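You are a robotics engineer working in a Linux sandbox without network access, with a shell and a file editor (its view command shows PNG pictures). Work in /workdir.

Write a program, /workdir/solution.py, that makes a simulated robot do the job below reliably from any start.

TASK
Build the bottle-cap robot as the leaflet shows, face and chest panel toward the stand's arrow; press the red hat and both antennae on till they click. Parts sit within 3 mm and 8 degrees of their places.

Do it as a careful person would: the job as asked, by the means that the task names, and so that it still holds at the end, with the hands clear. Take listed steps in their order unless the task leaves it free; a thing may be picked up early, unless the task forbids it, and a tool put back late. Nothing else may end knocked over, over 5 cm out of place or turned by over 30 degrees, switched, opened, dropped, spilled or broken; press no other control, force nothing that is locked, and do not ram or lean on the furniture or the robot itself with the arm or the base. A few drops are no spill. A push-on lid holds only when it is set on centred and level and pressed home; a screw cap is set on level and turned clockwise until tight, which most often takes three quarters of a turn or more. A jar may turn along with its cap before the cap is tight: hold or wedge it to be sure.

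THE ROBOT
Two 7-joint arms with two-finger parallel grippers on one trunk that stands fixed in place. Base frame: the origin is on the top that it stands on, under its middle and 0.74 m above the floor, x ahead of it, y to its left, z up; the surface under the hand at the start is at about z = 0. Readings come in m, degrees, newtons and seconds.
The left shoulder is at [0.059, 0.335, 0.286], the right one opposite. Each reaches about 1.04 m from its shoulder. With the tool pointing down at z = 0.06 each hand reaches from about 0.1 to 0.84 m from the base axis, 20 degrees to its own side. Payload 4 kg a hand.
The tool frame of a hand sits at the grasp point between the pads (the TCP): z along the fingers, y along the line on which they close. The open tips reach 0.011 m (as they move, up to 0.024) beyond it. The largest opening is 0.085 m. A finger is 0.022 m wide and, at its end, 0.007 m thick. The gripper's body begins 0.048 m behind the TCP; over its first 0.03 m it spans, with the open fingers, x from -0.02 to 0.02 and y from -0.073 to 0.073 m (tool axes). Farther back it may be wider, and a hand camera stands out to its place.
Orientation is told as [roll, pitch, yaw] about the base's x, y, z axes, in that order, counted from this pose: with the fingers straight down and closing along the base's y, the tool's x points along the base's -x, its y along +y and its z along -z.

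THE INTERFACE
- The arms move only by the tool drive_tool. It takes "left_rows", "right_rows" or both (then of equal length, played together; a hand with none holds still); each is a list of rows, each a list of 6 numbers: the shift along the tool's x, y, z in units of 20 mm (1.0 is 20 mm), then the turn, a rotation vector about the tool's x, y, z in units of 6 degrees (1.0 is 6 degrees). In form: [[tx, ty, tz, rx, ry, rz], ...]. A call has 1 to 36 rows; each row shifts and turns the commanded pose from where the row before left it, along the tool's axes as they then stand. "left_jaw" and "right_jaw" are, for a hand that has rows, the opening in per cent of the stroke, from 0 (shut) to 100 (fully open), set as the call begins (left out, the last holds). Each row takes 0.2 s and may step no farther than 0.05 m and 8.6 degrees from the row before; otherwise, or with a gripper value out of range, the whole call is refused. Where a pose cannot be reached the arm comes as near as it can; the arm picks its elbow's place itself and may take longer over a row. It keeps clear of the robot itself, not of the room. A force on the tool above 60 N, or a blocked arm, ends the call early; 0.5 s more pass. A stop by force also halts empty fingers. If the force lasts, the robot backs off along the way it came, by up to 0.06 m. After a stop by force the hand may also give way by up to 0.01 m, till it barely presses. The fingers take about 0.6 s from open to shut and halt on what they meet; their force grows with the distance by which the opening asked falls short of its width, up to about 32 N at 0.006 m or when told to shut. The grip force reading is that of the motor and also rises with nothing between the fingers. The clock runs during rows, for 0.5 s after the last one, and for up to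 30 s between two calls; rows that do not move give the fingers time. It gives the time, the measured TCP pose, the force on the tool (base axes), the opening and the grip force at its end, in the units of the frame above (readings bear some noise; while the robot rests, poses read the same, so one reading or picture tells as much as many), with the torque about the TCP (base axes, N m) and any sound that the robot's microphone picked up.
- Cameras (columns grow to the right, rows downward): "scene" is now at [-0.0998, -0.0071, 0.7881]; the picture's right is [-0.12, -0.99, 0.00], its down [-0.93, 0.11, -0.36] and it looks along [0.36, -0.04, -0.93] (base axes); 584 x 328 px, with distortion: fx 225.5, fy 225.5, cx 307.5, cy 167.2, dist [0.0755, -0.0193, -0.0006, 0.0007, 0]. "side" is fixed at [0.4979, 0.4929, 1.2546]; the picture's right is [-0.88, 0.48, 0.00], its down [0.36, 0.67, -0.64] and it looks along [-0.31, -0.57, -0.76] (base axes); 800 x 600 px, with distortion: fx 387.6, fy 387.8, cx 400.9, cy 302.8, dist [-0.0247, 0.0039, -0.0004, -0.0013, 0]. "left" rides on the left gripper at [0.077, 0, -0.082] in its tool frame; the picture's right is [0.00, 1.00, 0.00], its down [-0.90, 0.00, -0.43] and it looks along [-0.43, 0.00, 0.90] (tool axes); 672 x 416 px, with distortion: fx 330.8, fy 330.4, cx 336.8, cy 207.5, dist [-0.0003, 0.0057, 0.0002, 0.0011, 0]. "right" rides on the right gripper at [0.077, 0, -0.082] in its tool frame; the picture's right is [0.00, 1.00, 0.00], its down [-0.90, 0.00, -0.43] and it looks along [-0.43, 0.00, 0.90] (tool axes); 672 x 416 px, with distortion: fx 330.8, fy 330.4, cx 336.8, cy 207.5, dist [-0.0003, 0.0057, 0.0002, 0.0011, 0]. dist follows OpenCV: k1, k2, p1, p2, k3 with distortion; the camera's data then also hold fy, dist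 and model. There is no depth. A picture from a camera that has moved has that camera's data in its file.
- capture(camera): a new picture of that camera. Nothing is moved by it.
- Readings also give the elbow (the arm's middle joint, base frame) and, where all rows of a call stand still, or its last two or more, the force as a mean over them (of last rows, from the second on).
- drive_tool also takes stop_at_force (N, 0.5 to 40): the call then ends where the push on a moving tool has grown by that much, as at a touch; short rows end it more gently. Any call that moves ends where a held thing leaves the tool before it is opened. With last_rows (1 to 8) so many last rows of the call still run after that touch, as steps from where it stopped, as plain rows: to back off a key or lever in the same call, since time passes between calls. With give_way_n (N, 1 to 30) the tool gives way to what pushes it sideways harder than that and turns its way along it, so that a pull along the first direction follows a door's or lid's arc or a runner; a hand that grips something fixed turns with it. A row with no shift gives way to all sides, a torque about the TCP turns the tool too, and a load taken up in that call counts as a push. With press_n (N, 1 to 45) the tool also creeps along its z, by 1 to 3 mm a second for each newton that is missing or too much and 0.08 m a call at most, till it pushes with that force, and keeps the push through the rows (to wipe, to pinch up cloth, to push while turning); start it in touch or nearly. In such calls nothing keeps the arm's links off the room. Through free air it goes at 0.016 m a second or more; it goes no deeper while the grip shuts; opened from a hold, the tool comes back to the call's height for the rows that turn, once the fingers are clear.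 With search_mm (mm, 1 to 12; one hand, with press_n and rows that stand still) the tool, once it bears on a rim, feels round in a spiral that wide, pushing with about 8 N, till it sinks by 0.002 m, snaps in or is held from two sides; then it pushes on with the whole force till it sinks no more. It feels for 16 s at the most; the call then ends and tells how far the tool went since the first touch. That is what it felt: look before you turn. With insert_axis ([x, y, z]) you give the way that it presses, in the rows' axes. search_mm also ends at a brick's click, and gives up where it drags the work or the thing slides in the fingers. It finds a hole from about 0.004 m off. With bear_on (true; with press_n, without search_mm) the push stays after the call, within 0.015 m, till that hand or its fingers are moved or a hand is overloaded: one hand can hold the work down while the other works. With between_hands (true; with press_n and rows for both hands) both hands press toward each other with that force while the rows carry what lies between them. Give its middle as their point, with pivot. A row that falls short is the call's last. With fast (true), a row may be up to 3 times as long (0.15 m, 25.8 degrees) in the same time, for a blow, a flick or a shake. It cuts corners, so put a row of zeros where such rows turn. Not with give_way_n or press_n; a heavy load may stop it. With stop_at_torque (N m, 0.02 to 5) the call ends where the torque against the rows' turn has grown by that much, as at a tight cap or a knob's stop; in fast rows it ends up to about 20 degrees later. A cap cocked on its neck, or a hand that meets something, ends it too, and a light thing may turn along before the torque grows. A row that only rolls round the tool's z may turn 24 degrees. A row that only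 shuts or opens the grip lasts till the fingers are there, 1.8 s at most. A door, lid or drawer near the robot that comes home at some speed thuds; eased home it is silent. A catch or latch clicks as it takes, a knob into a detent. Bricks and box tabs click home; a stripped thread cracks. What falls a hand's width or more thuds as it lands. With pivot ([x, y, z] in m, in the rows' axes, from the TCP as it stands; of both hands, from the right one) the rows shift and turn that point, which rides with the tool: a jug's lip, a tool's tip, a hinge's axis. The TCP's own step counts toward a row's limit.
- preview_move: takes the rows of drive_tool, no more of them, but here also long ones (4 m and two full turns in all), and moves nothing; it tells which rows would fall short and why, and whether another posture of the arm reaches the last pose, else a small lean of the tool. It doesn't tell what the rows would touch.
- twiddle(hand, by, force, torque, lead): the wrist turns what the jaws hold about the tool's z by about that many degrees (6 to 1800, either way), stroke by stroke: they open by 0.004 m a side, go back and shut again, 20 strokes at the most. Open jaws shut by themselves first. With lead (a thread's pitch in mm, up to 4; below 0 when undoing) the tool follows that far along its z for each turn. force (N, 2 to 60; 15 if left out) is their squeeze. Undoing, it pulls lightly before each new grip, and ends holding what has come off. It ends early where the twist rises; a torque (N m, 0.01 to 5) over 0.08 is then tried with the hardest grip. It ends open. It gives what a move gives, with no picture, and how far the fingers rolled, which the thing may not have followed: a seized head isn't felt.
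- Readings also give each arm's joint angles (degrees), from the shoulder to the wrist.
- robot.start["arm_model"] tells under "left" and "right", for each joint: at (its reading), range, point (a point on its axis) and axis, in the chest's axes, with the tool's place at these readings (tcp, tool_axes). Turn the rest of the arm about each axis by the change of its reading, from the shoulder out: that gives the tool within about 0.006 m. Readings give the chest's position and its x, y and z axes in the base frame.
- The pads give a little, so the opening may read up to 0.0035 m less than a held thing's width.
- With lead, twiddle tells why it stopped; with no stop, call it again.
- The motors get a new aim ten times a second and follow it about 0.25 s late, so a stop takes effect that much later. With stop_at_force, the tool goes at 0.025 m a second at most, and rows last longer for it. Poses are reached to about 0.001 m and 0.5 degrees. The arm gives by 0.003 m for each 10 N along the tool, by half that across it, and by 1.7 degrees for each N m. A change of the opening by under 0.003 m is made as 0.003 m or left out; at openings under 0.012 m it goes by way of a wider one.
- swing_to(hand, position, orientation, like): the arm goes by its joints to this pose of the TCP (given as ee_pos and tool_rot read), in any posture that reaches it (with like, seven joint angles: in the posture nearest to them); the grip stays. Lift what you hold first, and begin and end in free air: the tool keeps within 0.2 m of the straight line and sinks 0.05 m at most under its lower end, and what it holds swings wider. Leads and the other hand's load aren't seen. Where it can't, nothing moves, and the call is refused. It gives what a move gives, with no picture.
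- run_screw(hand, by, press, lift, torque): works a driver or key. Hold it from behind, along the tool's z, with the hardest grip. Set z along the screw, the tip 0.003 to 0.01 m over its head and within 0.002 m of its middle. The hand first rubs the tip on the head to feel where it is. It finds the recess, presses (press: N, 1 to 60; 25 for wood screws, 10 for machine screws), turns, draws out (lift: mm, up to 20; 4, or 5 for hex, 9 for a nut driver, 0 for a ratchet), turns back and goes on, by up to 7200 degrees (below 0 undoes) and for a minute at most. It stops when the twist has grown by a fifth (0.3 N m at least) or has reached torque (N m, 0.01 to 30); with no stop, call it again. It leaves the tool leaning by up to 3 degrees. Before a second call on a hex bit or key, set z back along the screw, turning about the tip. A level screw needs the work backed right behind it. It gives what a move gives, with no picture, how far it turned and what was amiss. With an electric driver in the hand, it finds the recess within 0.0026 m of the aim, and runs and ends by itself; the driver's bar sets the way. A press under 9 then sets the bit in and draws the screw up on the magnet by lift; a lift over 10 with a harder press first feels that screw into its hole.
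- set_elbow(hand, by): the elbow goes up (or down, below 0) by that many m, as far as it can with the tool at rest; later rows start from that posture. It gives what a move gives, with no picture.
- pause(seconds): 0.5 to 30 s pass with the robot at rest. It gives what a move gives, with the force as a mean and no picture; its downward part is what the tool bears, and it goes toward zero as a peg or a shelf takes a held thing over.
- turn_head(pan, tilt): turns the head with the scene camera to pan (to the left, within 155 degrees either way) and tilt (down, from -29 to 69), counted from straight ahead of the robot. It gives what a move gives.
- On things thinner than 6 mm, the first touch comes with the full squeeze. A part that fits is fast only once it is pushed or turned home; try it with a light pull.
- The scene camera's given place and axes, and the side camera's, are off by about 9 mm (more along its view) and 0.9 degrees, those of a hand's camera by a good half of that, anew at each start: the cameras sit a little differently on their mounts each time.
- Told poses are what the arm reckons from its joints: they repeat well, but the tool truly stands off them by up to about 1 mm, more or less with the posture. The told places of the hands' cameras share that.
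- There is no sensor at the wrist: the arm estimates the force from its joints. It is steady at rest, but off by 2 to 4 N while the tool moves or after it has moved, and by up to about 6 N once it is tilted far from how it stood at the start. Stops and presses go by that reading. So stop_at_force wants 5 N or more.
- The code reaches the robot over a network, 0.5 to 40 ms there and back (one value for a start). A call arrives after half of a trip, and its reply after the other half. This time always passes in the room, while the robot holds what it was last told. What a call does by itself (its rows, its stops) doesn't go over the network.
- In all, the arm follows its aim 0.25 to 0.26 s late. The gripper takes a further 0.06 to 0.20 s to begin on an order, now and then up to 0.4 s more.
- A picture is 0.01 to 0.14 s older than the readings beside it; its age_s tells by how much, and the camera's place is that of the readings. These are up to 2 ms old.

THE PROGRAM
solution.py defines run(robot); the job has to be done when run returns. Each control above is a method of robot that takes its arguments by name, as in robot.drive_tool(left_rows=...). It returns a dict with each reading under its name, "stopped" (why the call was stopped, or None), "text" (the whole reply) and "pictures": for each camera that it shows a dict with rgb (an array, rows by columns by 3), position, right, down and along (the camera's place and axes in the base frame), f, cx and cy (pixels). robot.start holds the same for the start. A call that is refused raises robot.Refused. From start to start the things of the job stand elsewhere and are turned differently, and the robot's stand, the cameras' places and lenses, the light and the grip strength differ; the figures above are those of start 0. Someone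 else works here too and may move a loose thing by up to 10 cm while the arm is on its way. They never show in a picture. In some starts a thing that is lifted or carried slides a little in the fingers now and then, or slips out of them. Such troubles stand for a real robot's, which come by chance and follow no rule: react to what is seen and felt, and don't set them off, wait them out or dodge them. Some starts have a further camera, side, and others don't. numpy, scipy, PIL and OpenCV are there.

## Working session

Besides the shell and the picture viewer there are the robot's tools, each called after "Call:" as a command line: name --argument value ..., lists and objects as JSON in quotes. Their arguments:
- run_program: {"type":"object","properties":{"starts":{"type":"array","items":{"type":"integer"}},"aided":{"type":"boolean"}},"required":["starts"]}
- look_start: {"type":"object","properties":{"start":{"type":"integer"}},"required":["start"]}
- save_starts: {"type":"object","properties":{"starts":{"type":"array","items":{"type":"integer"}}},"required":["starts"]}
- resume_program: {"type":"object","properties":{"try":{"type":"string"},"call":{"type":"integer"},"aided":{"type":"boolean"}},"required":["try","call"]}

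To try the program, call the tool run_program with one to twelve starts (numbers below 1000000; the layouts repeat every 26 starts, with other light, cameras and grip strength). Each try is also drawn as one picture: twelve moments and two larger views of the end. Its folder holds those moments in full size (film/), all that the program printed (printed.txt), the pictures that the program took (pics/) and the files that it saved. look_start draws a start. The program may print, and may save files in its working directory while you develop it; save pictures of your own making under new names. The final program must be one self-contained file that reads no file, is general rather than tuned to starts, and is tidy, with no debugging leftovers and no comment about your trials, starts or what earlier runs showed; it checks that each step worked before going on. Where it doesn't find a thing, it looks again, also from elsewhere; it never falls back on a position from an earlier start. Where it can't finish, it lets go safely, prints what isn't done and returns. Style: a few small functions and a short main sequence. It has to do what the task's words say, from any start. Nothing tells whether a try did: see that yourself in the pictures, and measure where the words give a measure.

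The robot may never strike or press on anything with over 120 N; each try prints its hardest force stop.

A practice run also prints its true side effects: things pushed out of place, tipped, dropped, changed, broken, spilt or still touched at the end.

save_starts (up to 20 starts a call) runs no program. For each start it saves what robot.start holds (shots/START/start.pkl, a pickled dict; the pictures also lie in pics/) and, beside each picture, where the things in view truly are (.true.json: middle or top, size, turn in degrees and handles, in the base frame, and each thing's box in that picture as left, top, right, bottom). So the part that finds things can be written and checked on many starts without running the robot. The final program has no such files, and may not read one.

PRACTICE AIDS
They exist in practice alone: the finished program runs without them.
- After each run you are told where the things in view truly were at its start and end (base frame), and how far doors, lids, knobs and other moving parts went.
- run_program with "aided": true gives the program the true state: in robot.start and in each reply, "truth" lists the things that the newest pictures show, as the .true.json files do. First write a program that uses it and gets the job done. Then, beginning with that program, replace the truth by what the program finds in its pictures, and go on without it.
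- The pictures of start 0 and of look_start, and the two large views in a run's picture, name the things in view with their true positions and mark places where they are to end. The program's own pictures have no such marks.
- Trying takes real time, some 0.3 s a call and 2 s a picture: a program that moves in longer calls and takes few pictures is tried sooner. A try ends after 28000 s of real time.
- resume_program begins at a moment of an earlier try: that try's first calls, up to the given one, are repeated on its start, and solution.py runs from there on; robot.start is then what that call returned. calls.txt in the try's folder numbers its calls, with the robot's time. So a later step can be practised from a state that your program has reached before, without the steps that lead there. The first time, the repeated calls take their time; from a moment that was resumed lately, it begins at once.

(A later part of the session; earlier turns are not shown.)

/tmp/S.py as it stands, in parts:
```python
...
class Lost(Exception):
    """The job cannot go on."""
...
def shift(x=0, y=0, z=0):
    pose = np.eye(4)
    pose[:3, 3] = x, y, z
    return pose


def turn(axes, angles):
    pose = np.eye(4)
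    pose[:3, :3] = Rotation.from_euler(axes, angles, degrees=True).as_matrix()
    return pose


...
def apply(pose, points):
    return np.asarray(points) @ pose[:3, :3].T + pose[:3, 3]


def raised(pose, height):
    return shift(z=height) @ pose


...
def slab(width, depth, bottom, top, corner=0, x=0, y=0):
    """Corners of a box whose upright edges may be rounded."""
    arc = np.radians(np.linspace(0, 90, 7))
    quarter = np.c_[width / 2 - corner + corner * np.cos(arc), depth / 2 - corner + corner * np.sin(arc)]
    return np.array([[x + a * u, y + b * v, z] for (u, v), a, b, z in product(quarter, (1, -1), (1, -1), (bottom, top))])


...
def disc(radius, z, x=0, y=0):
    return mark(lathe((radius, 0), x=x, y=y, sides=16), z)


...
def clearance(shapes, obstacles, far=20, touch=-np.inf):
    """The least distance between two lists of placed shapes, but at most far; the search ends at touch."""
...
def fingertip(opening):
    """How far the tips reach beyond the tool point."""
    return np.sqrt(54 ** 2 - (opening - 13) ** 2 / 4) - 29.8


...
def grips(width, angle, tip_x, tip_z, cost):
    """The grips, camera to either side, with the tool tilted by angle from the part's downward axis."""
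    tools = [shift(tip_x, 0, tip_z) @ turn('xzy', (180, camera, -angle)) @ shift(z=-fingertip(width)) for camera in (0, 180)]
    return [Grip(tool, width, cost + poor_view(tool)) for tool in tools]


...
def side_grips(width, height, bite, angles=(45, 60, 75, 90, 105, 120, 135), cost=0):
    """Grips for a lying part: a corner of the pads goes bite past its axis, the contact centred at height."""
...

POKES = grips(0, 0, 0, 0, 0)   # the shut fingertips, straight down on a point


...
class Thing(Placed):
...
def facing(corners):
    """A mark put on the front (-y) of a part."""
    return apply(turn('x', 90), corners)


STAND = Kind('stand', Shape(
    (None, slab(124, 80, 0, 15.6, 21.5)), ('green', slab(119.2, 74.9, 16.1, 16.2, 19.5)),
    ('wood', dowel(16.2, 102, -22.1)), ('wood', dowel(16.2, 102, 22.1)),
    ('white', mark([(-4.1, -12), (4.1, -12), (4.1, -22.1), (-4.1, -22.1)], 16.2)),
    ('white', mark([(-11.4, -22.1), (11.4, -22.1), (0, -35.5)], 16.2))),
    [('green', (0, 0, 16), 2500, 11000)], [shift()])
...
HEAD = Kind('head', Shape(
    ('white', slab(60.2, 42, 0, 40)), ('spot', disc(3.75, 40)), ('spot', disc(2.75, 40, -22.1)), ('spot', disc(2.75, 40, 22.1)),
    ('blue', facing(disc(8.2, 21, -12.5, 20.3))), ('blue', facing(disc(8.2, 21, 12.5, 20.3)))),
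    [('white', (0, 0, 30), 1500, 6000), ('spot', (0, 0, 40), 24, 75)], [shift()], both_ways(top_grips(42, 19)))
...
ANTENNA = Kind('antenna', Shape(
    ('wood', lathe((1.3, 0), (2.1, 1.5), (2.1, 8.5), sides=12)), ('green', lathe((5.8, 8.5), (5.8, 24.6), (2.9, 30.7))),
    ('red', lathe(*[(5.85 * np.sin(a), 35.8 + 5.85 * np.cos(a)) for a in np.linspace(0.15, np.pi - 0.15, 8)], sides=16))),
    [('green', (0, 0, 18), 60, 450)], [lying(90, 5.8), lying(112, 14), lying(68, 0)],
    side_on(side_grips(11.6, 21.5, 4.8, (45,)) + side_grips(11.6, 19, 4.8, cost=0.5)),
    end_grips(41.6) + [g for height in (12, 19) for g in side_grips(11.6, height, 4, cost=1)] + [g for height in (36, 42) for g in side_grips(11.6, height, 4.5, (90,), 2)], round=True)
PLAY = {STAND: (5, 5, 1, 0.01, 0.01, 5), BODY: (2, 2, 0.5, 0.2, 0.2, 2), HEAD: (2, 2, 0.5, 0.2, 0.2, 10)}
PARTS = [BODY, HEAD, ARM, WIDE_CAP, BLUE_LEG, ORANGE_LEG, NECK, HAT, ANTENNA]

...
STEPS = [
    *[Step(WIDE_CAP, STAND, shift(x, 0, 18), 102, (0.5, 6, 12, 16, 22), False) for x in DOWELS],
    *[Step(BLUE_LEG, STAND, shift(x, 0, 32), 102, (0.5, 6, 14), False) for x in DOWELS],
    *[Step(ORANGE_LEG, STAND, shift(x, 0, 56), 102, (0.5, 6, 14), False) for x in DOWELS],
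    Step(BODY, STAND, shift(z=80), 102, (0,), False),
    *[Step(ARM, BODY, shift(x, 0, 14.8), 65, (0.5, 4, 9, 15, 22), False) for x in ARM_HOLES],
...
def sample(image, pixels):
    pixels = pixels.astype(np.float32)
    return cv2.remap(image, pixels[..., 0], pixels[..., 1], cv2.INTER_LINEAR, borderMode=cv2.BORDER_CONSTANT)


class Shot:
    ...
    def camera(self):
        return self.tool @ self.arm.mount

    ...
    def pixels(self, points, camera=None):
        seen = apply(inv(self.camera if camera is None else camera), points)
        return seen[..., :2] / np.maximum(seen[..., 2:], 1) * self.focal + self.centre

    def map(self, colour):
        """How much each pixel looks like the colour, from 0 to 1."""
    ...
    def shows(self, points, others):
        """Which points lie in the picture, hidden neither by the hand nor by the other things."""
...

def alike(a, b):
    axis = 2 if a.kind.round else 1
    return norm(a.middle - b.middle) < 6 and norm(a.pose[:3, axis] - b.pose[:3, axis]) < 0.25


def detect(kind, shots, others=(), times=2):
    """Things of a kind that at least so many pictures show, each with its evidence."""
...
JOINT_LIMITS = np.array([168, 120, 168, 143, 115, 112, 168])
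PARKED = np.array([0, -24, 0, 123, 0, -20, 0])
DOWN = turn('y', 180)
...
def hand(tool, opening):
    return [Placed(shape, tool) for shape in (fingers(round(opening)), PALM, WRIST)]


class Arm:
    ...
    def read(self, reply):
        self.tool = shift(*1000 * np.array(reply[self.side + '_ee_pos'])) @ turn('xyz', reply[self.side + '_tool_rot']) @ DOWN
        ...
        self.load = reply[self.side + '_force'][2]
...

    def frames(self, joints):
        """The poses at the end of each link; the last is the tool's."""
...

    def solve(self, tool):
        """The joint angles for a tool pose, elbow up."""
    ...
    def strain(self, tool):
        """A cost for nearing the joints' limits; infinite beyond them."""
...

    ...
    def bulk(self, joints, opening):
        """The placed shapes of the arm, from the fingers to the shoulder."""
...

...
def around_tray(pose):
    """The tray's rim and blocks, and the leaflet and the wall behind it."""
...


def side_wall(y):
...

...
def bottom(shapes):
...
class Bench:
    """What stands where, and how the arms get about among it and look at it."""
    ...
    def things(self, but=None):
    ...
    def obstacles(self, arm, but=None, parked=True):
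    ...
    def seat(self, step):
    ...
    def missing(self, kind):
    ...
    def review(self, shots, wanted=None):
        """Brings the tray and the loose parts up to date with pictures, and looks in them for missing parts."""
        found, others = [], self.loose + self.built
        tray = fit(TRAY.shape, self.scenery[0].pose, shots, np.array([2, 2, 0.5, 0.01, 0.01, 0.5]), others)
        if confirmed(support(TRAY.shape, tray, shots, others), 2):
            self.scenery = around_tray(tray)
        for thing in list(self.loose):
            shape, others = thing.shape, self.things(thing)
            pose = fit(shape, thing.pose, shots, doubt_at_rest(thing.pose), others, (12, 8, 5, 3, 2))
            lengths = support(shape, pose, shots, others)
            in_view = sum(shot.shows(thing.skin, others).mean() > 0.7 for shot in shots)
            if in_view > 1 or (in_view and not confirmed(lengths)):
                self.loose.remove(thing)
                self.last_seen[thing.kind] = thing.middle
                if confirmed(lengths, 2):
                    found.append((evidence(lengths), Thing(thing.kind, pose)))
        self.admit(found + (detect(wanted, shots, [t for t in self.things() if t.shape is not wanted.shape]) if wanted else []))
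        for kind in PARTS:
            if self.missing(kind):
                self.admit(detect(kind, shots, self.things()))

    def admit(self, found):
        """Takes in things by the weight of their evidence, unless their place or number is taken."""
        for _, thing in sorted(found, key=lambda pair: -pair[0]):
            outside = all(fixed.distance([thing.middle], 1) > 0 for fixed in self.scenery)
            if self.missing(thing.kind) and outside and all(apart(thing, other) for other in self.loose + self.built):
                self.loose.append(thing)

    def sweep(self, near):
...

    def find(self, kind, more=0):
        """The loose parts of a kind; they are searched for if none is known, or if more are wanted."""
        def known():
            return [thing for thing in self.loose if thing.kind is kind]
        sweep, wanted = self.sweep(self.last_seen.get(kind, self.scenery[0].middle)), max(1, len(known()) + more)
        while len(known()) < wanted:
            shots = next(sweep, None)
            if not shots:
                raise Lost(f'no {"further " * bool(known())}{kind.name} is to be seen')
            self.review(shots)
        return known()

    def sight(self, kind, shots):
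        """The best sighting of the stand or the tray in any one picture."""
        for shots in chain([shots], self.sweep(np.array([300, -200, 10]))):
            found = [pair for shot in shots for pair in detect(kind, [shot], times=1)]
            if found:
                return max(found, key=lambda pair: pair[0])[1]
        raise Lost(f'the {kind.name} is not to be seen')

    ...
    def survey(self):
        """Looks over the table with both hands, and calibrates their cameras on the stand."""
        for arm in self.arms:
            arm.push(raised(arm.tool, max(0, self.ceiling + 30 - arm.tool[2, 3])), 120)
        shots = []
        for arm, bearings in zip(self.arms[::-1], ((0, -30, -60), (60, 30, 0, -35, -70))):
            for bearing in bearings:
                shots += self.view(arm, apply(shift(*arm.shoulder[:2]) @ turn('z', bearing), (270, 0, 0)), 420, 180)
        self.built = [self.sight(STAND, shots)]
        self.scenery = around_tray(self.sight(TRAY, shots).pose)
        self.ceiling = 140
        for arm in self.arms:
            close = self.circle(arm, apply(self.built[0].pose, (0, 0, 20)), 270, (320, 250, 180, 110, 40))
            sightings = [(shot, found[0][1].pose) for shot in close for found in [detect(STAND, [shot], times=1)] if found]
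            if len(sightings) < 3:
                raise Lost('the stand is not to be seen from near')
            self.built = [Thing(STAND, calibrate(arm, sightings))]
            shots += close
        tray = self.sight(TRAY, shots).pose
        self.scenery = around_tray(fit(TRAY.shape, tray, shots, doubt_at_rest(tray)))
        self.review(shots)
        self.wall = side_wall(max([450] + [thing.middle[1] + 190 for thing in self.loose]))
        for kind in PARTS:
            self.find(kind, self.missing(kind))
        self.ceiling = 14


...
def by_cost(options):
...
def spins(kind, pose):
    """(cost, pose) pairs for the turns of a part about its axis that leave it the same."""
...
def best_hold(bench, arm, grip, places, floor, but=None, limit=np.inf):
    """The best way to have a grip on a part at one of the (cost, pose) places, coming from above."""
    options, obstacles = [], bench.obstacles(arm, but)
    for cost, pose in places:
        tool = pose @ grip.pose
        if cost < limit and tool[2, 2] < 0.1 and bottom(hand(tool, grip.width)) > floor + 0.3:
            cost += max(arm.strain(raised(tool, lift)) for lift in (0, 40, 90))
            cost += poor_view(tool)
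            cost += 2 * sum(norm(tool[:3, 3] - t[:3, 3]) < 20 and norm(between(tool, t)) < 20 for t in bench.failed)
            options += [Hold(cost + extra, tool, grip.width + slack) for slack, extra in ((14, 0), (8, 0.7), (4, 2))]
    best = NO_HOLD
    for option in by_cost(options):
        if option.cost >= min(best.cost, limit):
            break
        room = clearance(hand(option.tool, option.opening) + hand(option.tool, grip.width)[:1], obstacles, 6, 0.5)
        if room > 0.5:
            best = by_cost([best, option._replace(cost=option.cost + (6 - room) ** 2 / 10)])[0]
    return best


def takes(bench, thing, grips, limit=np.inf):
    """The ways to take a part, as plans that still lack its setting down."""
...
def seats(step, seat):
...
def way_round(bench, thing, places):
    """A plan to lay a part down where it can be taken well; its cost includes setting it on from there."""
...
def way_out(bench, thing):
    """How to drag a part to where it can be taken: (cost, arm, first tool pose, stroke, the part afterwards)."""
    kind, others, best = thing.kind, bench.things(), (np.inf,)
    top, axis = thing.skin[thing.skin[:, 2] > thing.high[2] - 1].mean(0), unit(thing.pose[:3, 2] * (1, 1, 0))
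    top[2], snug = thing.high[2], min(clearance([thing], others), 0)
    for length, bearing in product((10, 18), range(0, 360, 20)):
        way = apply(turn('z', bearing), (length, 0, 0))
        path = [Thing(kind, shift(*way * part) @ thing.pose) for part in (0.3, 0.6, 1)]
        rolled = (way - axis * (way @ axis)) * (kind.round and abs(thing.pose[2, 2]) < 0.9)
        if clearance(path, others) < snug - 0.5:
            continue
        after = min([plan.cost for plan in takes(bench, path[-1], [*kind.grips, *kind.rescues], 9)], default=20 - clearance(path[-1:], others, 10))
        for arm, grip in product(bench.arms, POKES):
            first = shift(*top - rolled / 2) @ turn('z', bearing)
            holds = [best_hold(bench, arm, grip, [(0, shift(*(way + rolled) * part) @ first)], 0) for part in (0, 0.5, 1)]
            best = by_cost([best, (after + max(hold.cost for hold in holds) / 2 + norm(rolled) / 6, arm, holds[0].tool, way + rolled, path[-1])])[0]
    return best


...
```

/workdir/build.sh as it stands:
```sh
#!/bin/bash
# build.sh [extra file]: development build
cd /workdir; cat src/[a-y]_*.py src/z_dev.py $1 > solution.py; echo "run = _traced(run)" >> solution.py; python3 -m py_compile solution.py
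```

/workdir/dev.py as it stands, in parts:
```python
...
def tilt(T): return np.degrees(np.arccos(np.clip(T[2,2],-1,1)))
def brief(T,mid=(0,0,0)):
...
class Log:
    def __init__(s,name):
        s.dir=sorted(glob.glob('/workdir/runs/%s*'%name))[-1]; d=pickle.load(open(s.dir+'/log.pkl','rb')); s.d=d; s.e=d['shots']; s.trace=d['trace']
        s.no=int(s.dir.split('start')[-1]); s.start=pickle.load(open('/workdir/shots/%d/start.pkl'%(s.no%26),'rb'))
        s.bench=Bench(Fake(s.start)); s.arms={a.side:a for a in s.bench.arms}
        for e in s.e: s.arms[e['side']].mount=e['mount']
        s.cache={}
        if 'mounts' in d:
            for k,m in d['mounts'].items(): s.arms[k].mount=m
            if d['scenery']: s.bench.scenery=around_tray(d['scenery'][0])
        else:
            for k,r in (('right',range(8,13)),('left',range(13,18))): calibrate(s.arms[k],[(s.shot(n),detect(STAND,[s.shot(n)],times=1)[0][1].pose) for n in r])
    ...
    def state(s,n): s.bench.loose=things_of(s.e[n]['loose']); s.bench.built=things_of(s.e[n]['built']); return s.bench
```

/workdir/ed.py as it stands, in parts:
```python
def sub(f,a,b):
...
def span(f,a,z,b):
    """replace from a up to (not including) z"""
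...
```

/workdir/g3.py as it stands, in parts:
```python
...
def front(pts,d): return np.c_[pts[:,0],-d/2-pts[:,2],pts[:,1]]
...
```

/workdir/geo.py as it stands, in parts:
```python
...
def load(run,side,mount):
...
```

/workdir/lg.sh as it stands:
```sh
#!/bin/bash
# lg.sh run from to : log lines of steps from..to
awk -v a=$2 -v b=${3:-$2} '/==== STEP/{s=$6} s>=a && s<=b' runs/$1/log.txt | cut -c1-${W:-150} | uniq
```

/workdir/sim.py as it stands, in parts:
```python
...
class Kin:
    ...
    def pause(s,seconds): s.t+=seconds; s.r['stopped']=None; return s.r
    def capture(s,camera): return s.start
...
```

View /workdir/v/rooms.png

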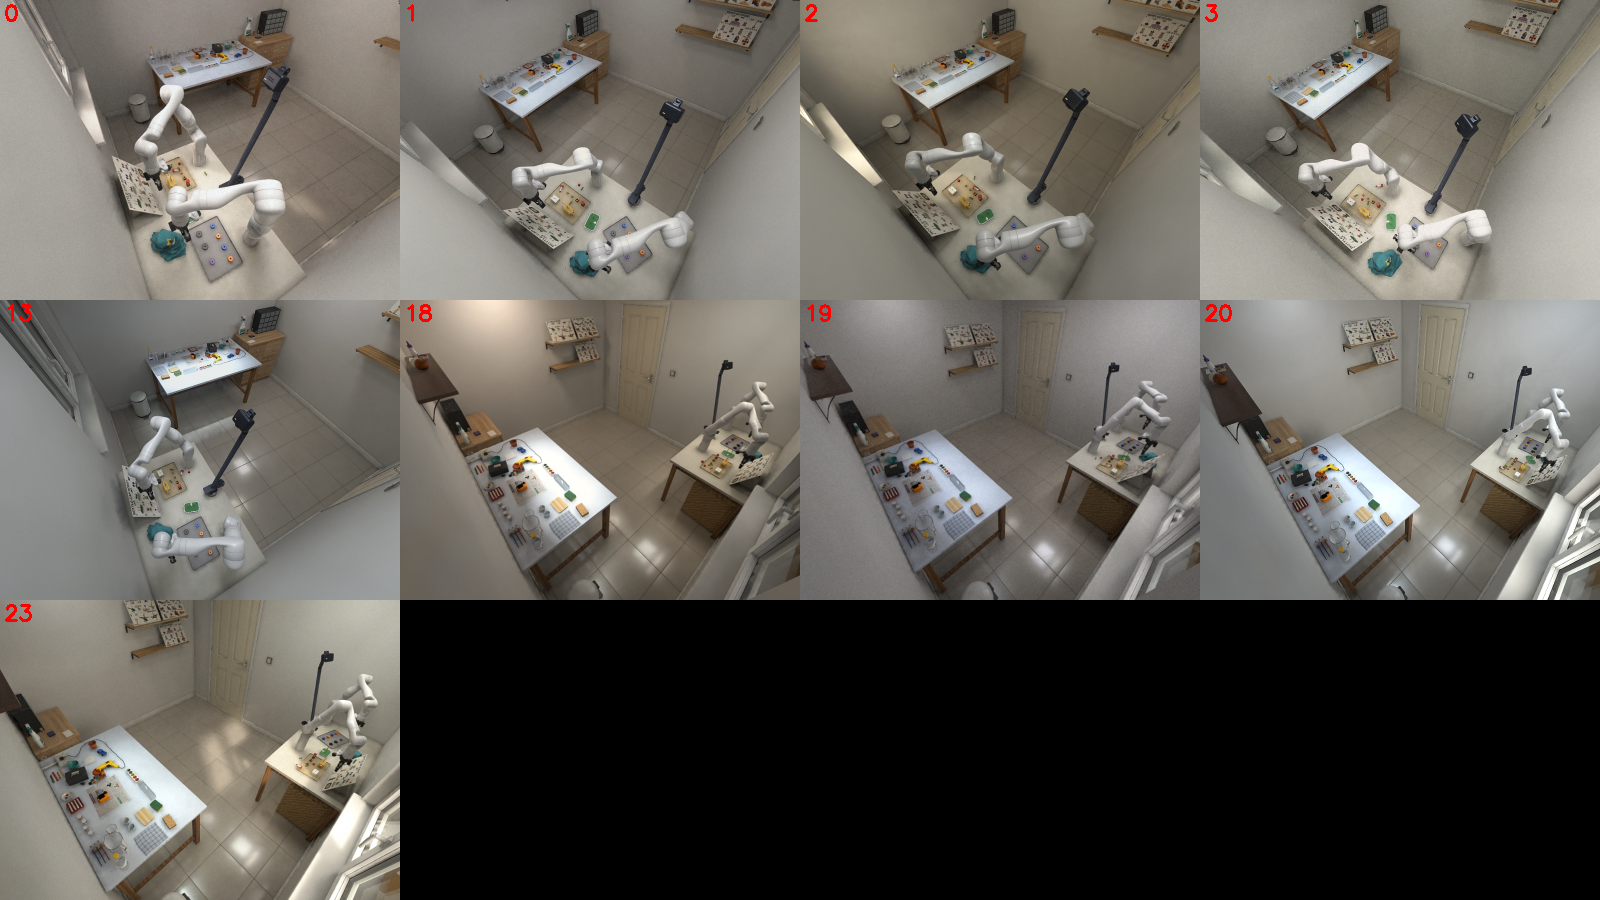

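```bash
cd /workdir && ./lg.sh 012_start6 13 | head -30; grep -A16 'review' runs/012_start6/log.txt | head -18 | cut -c1-150; python3 vw.py a 012_start6:122 012_start6:124 012_start6:125 012_start6:126
```

```text
[551 804s #122] ==== STEP 13 antenna
[551 804s #122] TAKE antenna right cost 10.1 [ 190.5 -575.7   11.7] yaw -135.7 tilt 90.3 tilt 30/30 w 11.6 open 19.6
[564 832s #125] review [122, 123, 124] antenna missing [] tray [ 286.5 -480.9    0.3] yaw -96.5
       antenna [ 193.2 -469.    10.7] yaw -74.3 tilt 89.3 sup 0.82/143
       antenna [ 188.7 -578.3   11. ] yaw -135.5 tilt 89.1 sup 0.57/226
[564 832s #125] SNAG the antenna is not where it was
[574 858s #128] review [125, 126, 127] antenna missing ['antenna'] tray [ 287.4 -479.7   -0.9] yaw -96.7
       antenna [ 194.  -468.1    8.7] yaw -73.7 tilt 90.5 sup 0.86/179
[574 858s #128] DRAG antenna [ 194.  -468.1    8.7] yaw -73.7 tilt 90.5 inf ()
[577 870s #128] END cpu 68 pictures 128
[66 125s #18] review [0, 1, 2, 3, 4, 5, 6, 7, 8, 9, 10, 11, 12, 13, 14, 15, 16, 17] None missing [] tray [ 288.  -481.8   -0.7] yaw -95.9
       body [ 342.3 -426.2   66.9] yaw -96.6 tilt 0.1 sup 0.68/1453
       head [ 326.4 -571.3   24.6] yaw -96.5 tilt 0.3 sup 0.80/346
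       arm [ 244.9 -361.8   33.9] yaw 2.9 tilt 0.1 sup 0.82/468
       arm [ 185.8 -527.4   20.1] yaw 176.2 tilt 89.3 sup 0.81/131
       wide cap [329.   -3.3   9.2] yaw -1.0 tilt 0.1 sup 0.88/693
       wide cap [332.   76.   10.3] yaw -1.7 tilt 0.1 sup 0.90/424
       blue leg piece [230.   -7.3  15.6] yaw -18.0 tilt 0.1 sup 0.82/645
       blue leg piece [235.8 133.9  16. ] yaw -6.3 tilt 0.1 sup 0.91/163
       orange leg piece [233.3  63.4  16.5] yaw 0.3 tilt 0.1 sup 0.79/413
       orange leg piece [237.1 202.5  15.2] yaw 2.4 tilt 0.0 sup 0.86/111
       neck cap [334.7 164.2   9.6] yaw -1.3 tilt 0.0 sup 0.90/135
       hat [ 262.2 -494.7   12.8] yaw -4.8 tilt 0.0 sup 0.94/84
       antenna [ 194.4 -469.2   10.3] yaw -69.6 tilt 88.8 sup 0.67/154
       antenna [ 191.1 -578.3    9.9] yaw -134.7 tilt 87.1 sup 0.79/62
[66 125s #18] tray [ 288.  -481.8   -0.7] yaw -95.9 tilt 0.0
[66 125s #18] ==== STEP 1 wide cap
--
```

View /workdir/v/a.png

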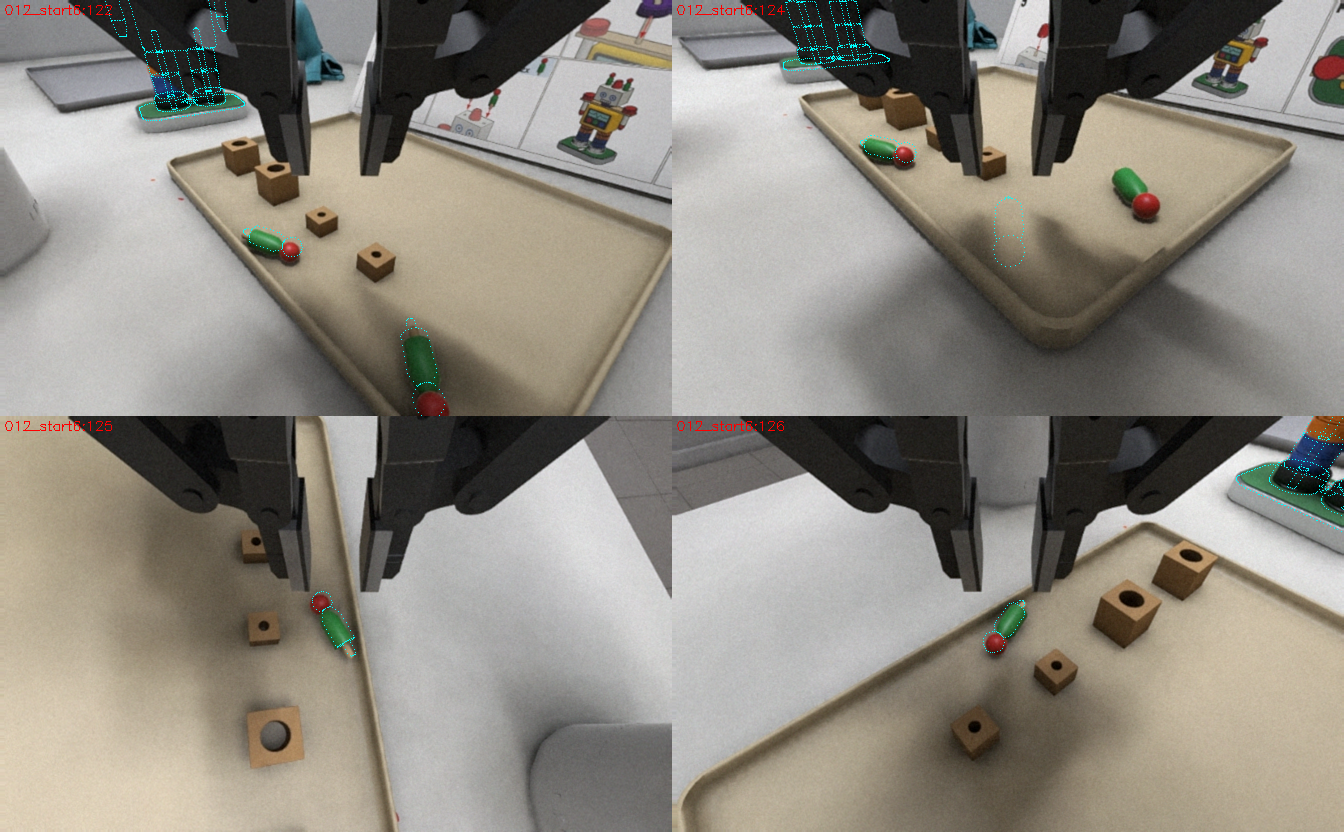

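```bash
cd /workdir && cat ed.py && python3 - <<'EOF'
from ed import *
sub('b_parts',"""    ('white', slab(60.2, 42, 0, 40)), ('spot', disc(3.75, 40)), ('spot', disc(2.75, 40, -22.1)), ('spot', disc(2.75, 40, 22.1)),
    ('blue', facing(disc(8.2, 21, -12.5, 20.3))), ('blue', facing(disc(8.2, 21, 12.5, 20.3)))),""","""    ('white', slab(60.2, 42, 0, 40)), ('spot', disc(3.75, 40)), ('spot', disc(2.75, 40, -22.1)), ('spot', disc(2.75, 40, 22.1))),""")
sub('b_parts',"""PARTS = [""","""FRONT = np.array([[[x, -21, z] for x in range(-24, 25, 3)] for z in range(12, 31, 3)], float)   # on the face, or the chest panel
PARTS = [""")
sub('c_vision',"""def alike(a, b):""","""def pattern(pose, shots, others):
    \"\"\"Above 0 if the front of the body or head at this pose is patterned, below 0 if it is plain.\"\"\"
    points, total = apply(pose, FRONT), 0
    for shot in shots:
        sight = apply(inv(pose), shot.camera[:3, 3]) - FRONT.mean((0, 1))
        if sight[1] < 0 and shot.shows(points.reshape(-1, 3), others).mean() > 0.95:
            shades = np.log(abs(sample(shot.rgb, shot.pixels(points))[..., 0]) + 0.02)
            total += -sight[1] ** 3 / norm(sight) ** 7 * (min(abs(np.diff(shades)).mean(), 0.1) - 0.05)
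    return total


def face_first(thing, shots, others):
    \"\"\"The body or head, turned so that the side with the pattern is its front.\"\"\"
    if thing.kind.round:
        return thing
    return Thing(thing.kind, max((thing.pose, thing.pose @ turn('z', 180)), key=lambda pose: pattern(pose, shots, others)))


def alike(a, b):""")
sub('d_arm',"PARKED = np.array([0, -24, 0, 123, 0, -20, 0])","PARKED = np.array([0, -40, 0, 85, 0, 25, 0])")
sub('e_bench',"""        self.admit(found + (detect(wanted, shots, [t for t in self.things() if t.shape is not wanted.shape]) if wanted else []))""","""        self.admit(found + (detect(wanted, shots, [t for t in self.things() if t.shape is not wanted.shape]) if wanted else []), shots)""")
sub('e_bench',"self.admit(detect(kind, shots, self.things()))","self.admit(detect(kind, shots, self.things()), shots)")
sub('e_bench',"def admit(self, found):","def admit(self, found, shots):")
sub('e_bench',"                self.loose.append(thing)\n","                self.loose.append(face_first(thing, shots, self.things()))\n")
span('e_bench',"    def find(self, kind, more=0):","    def sight(","""    def find(self, kind):
        \"\"\"The loose parts of a kind; those that have gone from sight are searched for.\"\"\"
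        sweep = self.sweep(self.last_seen.get(kind, self.scenery[0].middle))
        while self.missing(kind):
            shots = next(sweep, None)
            if not shots:
                raise Lost(f'the {kind.name} is not to be seen')
            self.review(shots)
        return [thing for thing in self.loose if thing.kind is kind]

""")
sub('e_bench',"self.find(kind, self.missing(kind))","self.find(kind)")
sub('f_plan',"""        room = clearance(hand(option.tool, option.opening) + hand(option.tool, grip.width)[:1], obstacles, 6, 0.5)
        if room > 0.5:""","""        room = clearance(hand(option.tool, option.opening) + hand(option.tool, grip.width)[:1], obstacles, 6, 0.5)
        if room > 0.5 and clearance([arm.bulk(arm.solve(raised(option.tool, lift)), 0)[3] for lift in (0, 90)], obstacles, 16, 15) > 15:""")
EOF
cat > t24.py <<'EOF'
from dev import *
L=Log('012_start6'); b=L.state(127); b.ceiling=14; b.wall=side_wall(450)
t=[t for t in b.loose if t.kind is ANTENNA][0]
print(brief(t.pose,t.shape.middle), apply(inv(b.scenery[0].pose),t.middle), clearance([t],b.things(t)))
for g in [*ANTENNA.grips,*ANTENNA.rescues]:
  for arm in b.arms:
    res=[]
    for c,p in spins(ANTENNA,t.pose):
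        T=p@g.pose
        if bottom(hand(T,g.width))>t.low[2]+.3 and arm.strain(T)<np.inf: res.append(round(clearance(hand(T,g.width+4),b.obstacles(arm,t),6),1))
    if res: print(arm.side,g.width,apply(g.pose,(0,0,fingertip(g.width))).round(),round(tilt(g.pose)),[float(r) for r in res])
EOF
python3 t24.py
```

```text
def sub(f,a,b):
    f='/workdir/src/'+f if '/' not in f else f
    s=open(f).read(); assert s.count(a)==1,(f,a,s.count(a)); open(f,'w').write(s.replace(a,b))
def span(f,a,z,b):
    """replace from a up to (not including) z"""
    f='/workdir/src/'+f
    s=open(f).read(); assert s.count(a)==1,(f,a,s.count(a)); i=s.index(a); j=s.index(z,i+1) if z else len(s); open(f,'w').write(s[:i]+b+s[j:])
[ 193.2 -469.    10.7] yaw -74.3 tilt 89.3 [  0.33 -94.78  11.58] -0.8373275307754398
right 11.6 [-3.  0. 14.] 135 [-2.8]
right 11.6 [-3.  0. 11.] 135 [-3.8]
right 11.6 [-1.  0. 12.] 120 [-3.8]
right 11.6 [ 2.  0. 17.] 105 [-4.0]
left 11.6 [ 2.  0. 21.] 75 [-4.4]
left 11.6 [-1.  0. 26.] 60 [-13.6]
left 11.6 [-1.  0. 26.] 60 [-13.6]
right 41.6 [ 3. -8. 21.] 90 [-3.9, -3.1]
right 11.6 [-4.  0.  4.] 135 [-3.3]
right 11.6 [-2.  0.  5.] 120 [-3.3]
right 11.6 [1. 0. 8.] 105 [-3.3]
left 11.6 [ 1.  0. 16.] 75 [-3.3]
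left 11.6 [-2.  0. 19.] 60 [-13.5]
left 11.6 [-2.  0. 19.] 60 [-13.5]
right 11.6 [-4.  0. 11.] 135 [-3.4]
right 11.6 [-2.  0. 12.] 120 [-3.6]
right 11.6 [ 1.  0. 15.] 105 [-3.8]
left 11.6 [ 1.  0. 23.] 75 [-4.2]
left 11.6 [-2.  0. 26.] 60 [-13.6]
left 11.6 [-2.  0. 26.] 60 [-13.6]Traceback (most recent call last):
  File "<stdin>", line 2, in <module>
  File "/workdir/ed.py", line 3, in sub
    s=open(f).read(); assert s.count(a)==1,(f,a,s.count(a)); open(f,'w').write(s.replace(a,b))
      ~~~~^^^
FileNotFoundError: [Errno 2] No such file or directory: '/workdir/src/b_parts'
```

```bash
cd /workdir && cat > ed.py <<'EOF'
def _f(f): return f if '/' in f else '/workdir/src/'+f+('' if f.endswith('.py') else '.py')
def sub(f,a,b):
    f=_f(f)
    s=open(f).read(); assert s.count(a)==1,(f,a,s.count(a)); open(f,'w').write(s.replace(a,b))
def span(f,a,z,b):
    """replace from a up to (not including) z"""
    f=_f(f)
    s=open(f).read(); assert s.count(a)==1,(f,a,s.count(a)); i=s.index(a); j=s.index(z,i+1) if z else len(s); open(f,'w').write(s[:i]+b+s[j:])
EOF
python3 - <<'EOF'
from ed import *
sub('b_parts',"""    ('white', slab(60.2, 42, 0, 40)), ('spot', disc(3.75, 40)), ('spot', disc(2.75, 40, -22.1)), ('spot', disc(2.75, 40, 22.1)),
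    ('blue', facing(disc(8.2, 21, -12.5, 20.3))), ('blue', facing(disc(8.2, 21, 12.5, 20.3)))),""","""    ('white', slab(60.2, 42, 0, 40)), ('spot', disc(3.75, 40)), ('spot', disc(2.75, 40, -22.1)), ('spot', disc(2.75, 40, 22.1))),""")
sub('b_parts',"""PARTS = [""","""FRONT = np.array([[[x, -21, z] for x in range(-24, 25, 3)] for z in range(12, 31, 3)], float)   # on the face, or the chest panel
PARTS = [""")
sub('c_vision',"""def alike(a, b):""","""def pattern(pose, shots, others):
    \"\"\"Above 0 if the front of the body or head at this pose is patterned, below 0 if it is plain.\"\"\"
    points, total = apply(pose, FRONT), 0
    for shot in shots:
        sight = apply(inv(pose), shot.camera[:3, 3]) - FRONT.mean((0, 1))
        if sight[1] < 0 and shot.shows(points.reshape(-1, 3), others).mean() > 0.95:
            shades = np.log(abs(sample(shot.rgb, shot.pixels(points))[..., 0]) + 0.02)
            total += -sight[1] ** 3 / norm(sight) ** 7 * (min(abs(np.diff(shades)).mean(), 0.1) - 0.05)
    return total


def face_first(thing, shots, others):
    \"\"\"The body or head, turned so that the side with the pattern is its front.\"\"\"
    if thing.kind.round:
        return thing
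    return Thing(thing.kind, max((thing.pose, thing.pose @ turn('z', 180)), key=lambda pose: pattern(pose, shots, others)))


def alike(a, b):""")
sub('d_arm',"PARKED = np.array([0, -24, 0, 123, 0, -20, 0])","PARKED = np.array([0, -40, 0, 85, 0, 25, 0])")
sub('e_bench',"""        self.admit(found + (detect(wanted, shots, [t for t in self.things() if t.shape is not wanted.shape]) if wanted else []))""","""        self.admit(found + (detect(wanted, shots, [t for t in self.things() if t.shape is not wanted.shape]) if wanted else []), shots)""")
sub('e_bench',"self.admit(detect(kind, shots, self.things()))","self.admit(detect(kind, shots, self.things()), shots)")
sub('e_bench',"def admit(self, found):","def admit(self, found, shots):")
sub('e_bench',"                self.loose.append(thing)\n","                self.loose.append(face_first(thing, shots, self.things()))\n")
span('e_bench',"    def find(self, kind, more=0):","    def sight(","""    def find(self, kind):
        \"\"\"The loose parts of a kind; those that have gone from sight are searched for.\"\"\"
        sweep = self.sweep(self.last_seen.get(kind, self.scenery[0].middle))
        while self.missing(kind):
            shots = next(sweep, None)
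            if not shots:
                raise Lost(f'the {kind.name} is not to be seen')
            self.review(shots)
        return [thing for thing in self.loose if thing.kind is kind]

""")
sub('e_bench',"self.find(kind, self.missing(kind))","self.find(kind)")
sub('f_plan',"""        room = clearance(hand(option.tool, option.opening) + hand(option.tool, grip.width)[:1], obstacles, 6, 0.5)
        if room > 0.5:""","""        room = clearance(hand(option.tool, option.opening) + hand(option.tool, grip.width)[:1], obstacles, 6, 0.5)
        if room > 0.5 and clearance([arm.bulk(arm.solve(raised(option.tool, lift)), 0)[3] for lift in (0, 90)], obstacles, 16, 15) > 15:""")
EOF
grep -h -B8 'LAY DOWN' runs/012_*/log.txt | grep TAKE
```

```text
[344 547s #80] TAKE arm right cost 8.9 [ 285.2 -532.7   11.2] yaw -158.3 tilt 78.1 tilt 3/15 w 12.0 open 26.0
[431 700s #97] TAKE arm right cost 8.1 [ 316.2 -237.6   12.6] yaw -23.0 tilt 79.2 tilt 19/19 w 12.0 open 20.0
[624 964s #134] TAKE antenna right cost 8.8 [ 321.9 -387.3    8.3] yaw 5.6 tilt 89.6 tilt 15/15 w 11.6 open 25.6
[690 1062s #145] TAKE antenna right cost 9.7 [ 179.5 -397.7    7.5] yaw -174.9 tilt 90.8 tilt 29/30 w 11.6 open 25.6
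[378 582s #88] TAKE arm right cost 10.5 [ 241.8 -382.1   15.6] yaw -75.1 tilt 79.1 tilt 43/35 w 12.0 open 16.0
[360 526s #85] TAKE arm right cost 8.5 [  90.9 -457.7   10.8] yaw 129.1 tilt 79.8 tilt 29/39 w 28.0 open 42.0
[550 799s #123] TAKE antenna right cost 9.2 [ 262.5 -561.3   11. ] yaw -23.8 tilt 90.2 tilt 0/0 w 41.6 open 55.6
[390 606s #88] TAKE arm left cost 8.2 [ 265.3 -415.8   13.2] yaw 5.1 tilt 80.6 tilt 16/5 w 28.0 open 42.0
```

```bash
cd /workdir && python3 - <<'EOF'
from ed import *
sub('b_parts',"""POKES = grips(0, 0, 0, 0, 0)   # the shut fingertips, straight down on a point
""","""def ball_grips(width, height):
    \"\"\"Grips for a lying part by a ball on its axis, which comes near the pads' lowest corner.\"\"\"
    found = []
    for angle, aside in ((90, 0), (90, 6), (75, -7), (105, 7), (60, -7), (120, 7)):
        sin, cos = np.sin(np.radians(angle)), np.cos(np.radians(angle))
        depth = (4.8 - (11 - abs(aside)) * abs(cos)) / sin
        found += grips(width, angle, aside * cos + depth * sin, height + aside * sin - depth * cos, 2 + abs(cos))
    return found


POKES = [grip._replace(pose=turn('x', lean) @ shift(y=7 * np.sign(lean)) @ grip.pose, cost=abs(lean) / 10)
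         for lean in (0, 20, -20) for grip in grips(0, 0, 0, 0, 0)]   # the shut fingertips, down on a point
""")
sub('b_parts',"[g for height in (36, 42) for g in side_grips(11.6, height, 4.5, (90,), 2)]","ball_grips(11.6, 35.8)")
sub('f_plan',"best = by_cost([best, (after + max(","best = by_cost([best, (after + grip.cost + max(")
EOF
cat > mkres.py <<'EOF'
"""mkres.py RUN step [extra code]: build a solution that resumes at the beginning of a step; prints the call number"""
import sys,re,pickle,base64,subprocess,glob
d=glob.glob('/workdir/runs/%s'%sys.argv[1])[0]; log=pickle.load(open(d+'/log.pkl','rb'))
call,n=map(int,re.search(r'\[(\d+) \d+s #(\d+)\] ==== STEP %s '%sys.argv[2],open(d+'/log.txt').read()).groups())
e=log['shots'][n]; L=lambda l:[(k,p.tolist()) for k,p in l]
st=dict(loose=L(e['loose']),built=L(e['built']),tray=log['scenery'][0].tolist(),mounts={k:m.tolist() for k,m in log['mounts'].items()},
        casts={s:[c.tolist() for c in [x for x in log['shots'] if x['side']==s][-1]['casts']] for s in ('left','right')},wall=max([450]+[p[1,3]+190 for k,p in log['shots'][18]['loose']]))
open('/tmp/res.py','w').write('''
_STATE = %r
def _survey(b):
    by = {k.name: k for k in PARTS + [STAND]}
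    b.loose, b.built = ([Thing(by[k], np.array(p)) for k, p in _STATE[w]] for w in ('loose', 'built'))
    b.scenery = around_tray(np.array(_STATE['tray'])); b.wall = side_wall(float(_STATE['wall'])); b.ceiling = 14
    for a in b.arms: a.mount = np.array(_STATE['mounts'][a.side]); a.casts = [np.array(c) for c in _STATE['casts'][a.side]]
Bench.survey = _survey
_run, _do = run, do
def do(b, step):
    if [s is step for s in STEPS].index(True) + 1 >= len(b.built): _do(b, step)
def run(robot):
    robot.start = dict(robot.pause(seconds=0.5)); robot.start['pictures'] = {s: robot.capture(camera=s)['pictures'][s] for s in ('left', 'right')}
    _run(robot)
%s
'''%({**st,'wall':float(st['wall'])},sys.argv[3] if len(sys.argv)>3 else ''))
subprocess.run(['./build.sh','/tmp/res.py']); print('resume at call',call)
EOF
cat > t24.py <<'EOF'
from dev import *
L=Log('012_start6'); b=L.state(127); b.ceiling=14; b.wall=side_wall(450)
t=[t for t in b.loose if t.kind is ANTENNA][0]
for p in takes(b,t,[*ANTENNA.grips,*ANTENNA.rescues]): print(p.cost,p.arm.side,p.grip.width,tilt(p.grip.pose))
t0=time.time(); p=way_round(b,t,seats(STEPS[-1],b.seat(STEPS[-1]))); print(p.cost,time.time()-t0)
b.loose.remove(t); t0=time.time(); r=way_out(b,t); print(r[0],r[1].side,r[3],tilt(r[2]),time.time()-t0)
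EOF
python3 t24.py; tail -3 runs/012_start6/calls.txt; sed -n 548,553p runs/012_start6/calls.txt | cut -c1-150
```

```text
inf 0.1394672393798828
10.553110898068239 right [  1.42 -18.21   0.  ] 160.0 2.8007121086120605
575 861.9 s drive_tool
576 865.7 s swing_to
577 869.5 s swing_to
548 801.6 s capture
549 802.8 s drive_tool
550 803.8 s pause
551 803.9 s capture
552 815.6 s swing_to
553 818.9 s swing_to
```

```bash
cd /workdir && python3 mkres.py 012_start6 13
```

```text
resume at call 551
```

Call:
resume_program --try "012_start6" --call 551

```text
start 6: the program ran to its end; ended at 805 s after 3 calls; force stops 0; side effects: none; picture: runs/013_start6/film.png
truly, at the start (base frame, m): robot stand middle [0.284, -0.183, 0.051], turned 166.0 degrees; wide bottle cap middle [0.328, -0.005, 0.011], turned -92.0 degrees; blue leg piece middle [0.23, -0.007, 0.016], turned -92.0 degrees; orange leg piece middle [0.237, 0.203, 0.016], turned -92.0 degrees; robot arm middle [0.246, -0.36, 0.035], turned -96.0 degrees; wide bottle cap middle [0.331, 0.075, 0.011], turned -92.0 degrees; blue leg piece middle [0.234, 0.133, 0.016], turned -92.0 degrees; orange leg piece middle [0.232, 0.063, 0.016], turned -92.0 degrees; robot body middle [0.342, -0.424, 0.067], turned -96.0 degrees; bottle cap middle [0.334, 0.165, 0.01], turned -92.0 degrees; robot head middle [0.326, -0.57, 0.024], turned -96.0 degrees; toothpaste cap middle [0.263, -0.494, 0.013], turned 77.0 degrees; robot leaflet middle [0.538, -0.521, 0.133], turned -88.0 degrees; teal painting t-shirt middle [0.513, -0.079, 0.037], its own corners (two of the hem, then the upper outer ends) [[0.433, -0.078, 0.002], [0.507, -0.068, 0.001], [0.562, -0.173, 0.001], [0.459, 0.004, 0.001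]], the middle of its top edge [0.597, -0.093, 0.005], 19% lying open; beige parts tray middle [0.287, -0.48, 0.014], turned -96.0 degrees; grey parts tray middle [0.283, 0.096, 0.007], turned -92.0 degrees
truly, at the end (base frame, m): robot stand middle [0.286, -0.185, 0.051], turned 165.0 degrees; wide bottle cap middle [0.265, -0.18, 0.025], turned -134.0 degrees; robot arm middle [0.338, -0.199, 0.126], turned -50.0 degrees; wide bottle cap middle [0.307, -0.192, 0.025], turned -104.0 degrees; robot arm middle [0.236, -0.173, 0.126], turned 62.0 degrees; robot body middle [0.286, -0.186, 0.143], turned 165.0 degrees; robot head middle [0.287, -0.186, 0.177], turned 166.0 degrees; toothpaste cap middle [0.286, -0.186, 0.206], turned 44.0 degrees; teal painting t-shirt middle [0.513, -0.079, 0.037], its own corners (two of the hem, then the upper outer ends) [[0.433, -0.078, 0.002], [0.507, -0.068, 0.001], [0.562, -0.173, 0.001], [0.459, 0.004, 0.001]], the middle of its top edge [0.597, -0.093, 0.005], 19% lying open; grey parts tray middle [0.283, 0.096, 0.007], turned -92.0 degrees; beige parts tray middle [0.287, -0.48, 0.014], turned -96.0 degrees
Not finished: the left arm has no free way. Parts not set on: antenna, antenna.
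The hands are not clear: the left arm has no free way.
```

```bash
cd /workdir && cat runs/013_start6/log.txt | head -5; cat > t25.py <<'EOF'
from dev import *
L=Log('012_start6'); b=L.state(122); b.ceiling=14; b.wall=side_wall(450)
for a in b.arms: a.read(L.trace[549][2])
arm=b.arms[1]; obs=b.obstacles(arm,parked=False)
print(arm.joints,arm.solve(arm.frames(PARKED)[-1]),arm.frames(PARKED)[-1][:3,3])
EOF
python3 t25.py
```

```text
[3 805s #0] ==== STEP 13 antenna
[3 805s #0] TAKE antenna right cost 9.4 [ 190.5 -575.7   11.7] yaw -135.7 tilt 90.3 tilt 30/30 w 11.6 open 19.6
[3 805s #0] SNAG the left arm has no free way
[3 805s #0] TAKE antenna right cost 9.4 [ 190.5 -575.7   11.7] yaw -135.7 tilt 90.3 tilt 30/30 w 11.6 open 19.6
[3 805s #0] SNAG the left arm has no free way
[ 68.9  29.7  -3.1  69.5   1.6  80.5 -12.1] [-180.    -29.88    0.     85.      0.   -125.12 -180.  ] [302.59 330.   936.15]
```

```bash
cd /workdir && python3 - <<'EOF'
from ed import *
sub('d_arm',"PARKED = np.array([0, -40, 0, 85, 0, 25, 0])","PARKED = np.array([0, -30, 0, 88, 0, 22, 0])")
EOF
python3 t25.py; python3 mkres.py 012_start6 13
```

```text
[ 68.9  29.7  -3.1  69.5   1.6  80.5 -12.1] [ -0. -30.   0.  88.   0.  22.  -0.] [420.94 330.   870.42]
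resume at call 551
```

Call:
resume_program --try "012_start6" --call 551

```text
start 6: the program ran to its end; ended at 1030 s after 152 calls; force stops 0; side effects: none; picture: runs/014_start6/film.png
truly, at the start (base frame, m): robot stand middle [0.284, -0.183, 0.051], turned 166.0 degrees; wide bottle cap middle [0.328, -0.005, 0.011], turned -92.0 degrees; blue leg piece middle [0.23, -0.007, 0.016], turned -92.0 degrees; orange leg piece middle [0.237, 0.203, 0.016], turned -92.0 degrees; robot arm middle [0.246, -0.36, 0.035], turned -96.0 degrees; wide bottle cap middle [0.331, 0.075, 0.011], turned -92.0 degrees; blue leg piece middle [0.234, 0.133, 0.016], turned -92.0 degrees; orange leg piece middle [0.232, 0.063, 0.016], turned -92.0 degrees; robot body middle [0.342, -0.424, 0.067], turned -96.0 degrees; bottle cap middle [0.334, 0.165, 0.01], turned -92.0 degrees; robot head middle [0.326, -0.57, 0.024], turned -96.0 degrees; toothpaste cap middle [0.263, -0.494, 0.013], turned 77.0 degrees; robot leaflet middle [0.538, -0.521, 0.133], turned -88.0 degrees; teal painting t-shirt middle [0.513, -0.079, 0.037], its own corners (two of the hem, then the upper outer ends) [[0.433, -0.078, 0.002], [0.507, -0.068, 0.001], [0.562, -0.173, 0.001], [0.459, 0.004, 0.001]], the middle of its top edge [0.597, -0.093, 0.005], 19% lying open; beige parts tray middle [0.287, -0.48, 0.014], turned -96.0 degrees; grey parts tray middle [0.283, 0.096, 0.007], turned -92.0 degrees
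truly, at the end (base frame, m): robot stand middle [0.286, -0.185, 0.051], turned 165.0 degrees; wide bottle cap middle [0.265, -0.18, 0.025], turned -134.0 degrees; orange leg piece middle [0.264, -0.18, 0.068], turned -133.0 degrees; robot arm middle [0.338, -0.199, 0.126], turned -50.0 degrees; wide bottle cap middle [0.307, -0.192, 0.025], turned -104.0 degrees; blue leg piece middle [0.264, -0.179, 0.044], turned -152.0 degrees; robot arm middle [0.236, -0.173, 0.126], turned 62.0 degrees; robot body middle [0.286, -0.186, 0.143], turned 165.0 degrees; robot head middle [0.287, -0.187, 0.177], turned 166.0 degrees; antenna middle [0.266, -0.181, 0.21], turned -179.0 degrees; antenna middle [0.308, -0.192, 0.209], turned -114.0 degrees; toothpaste cap middle [0.286, -0.186, 0.206], turned 44.0 degrees; grey parts tray middle [0.283, 0.096, 0.007], turned -92.0 degrees; teal painting t-shirt middle [0.513, -0.079, 0.037], its own corners (two of the hem, then the upper outer ends) [[0.433, -0.078, 0.002], [0.507, -0.068, 0.001], [0.562, -0.173, 0.001], [0.459, 0.004, 0.001]], the middle of its top edge [0.597, -0.093, 0.005], 19% lying open
Not finished: the right arm has no free way. Parts not set on: antenna.
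The hands are not clear: the right arm has no free way.
```

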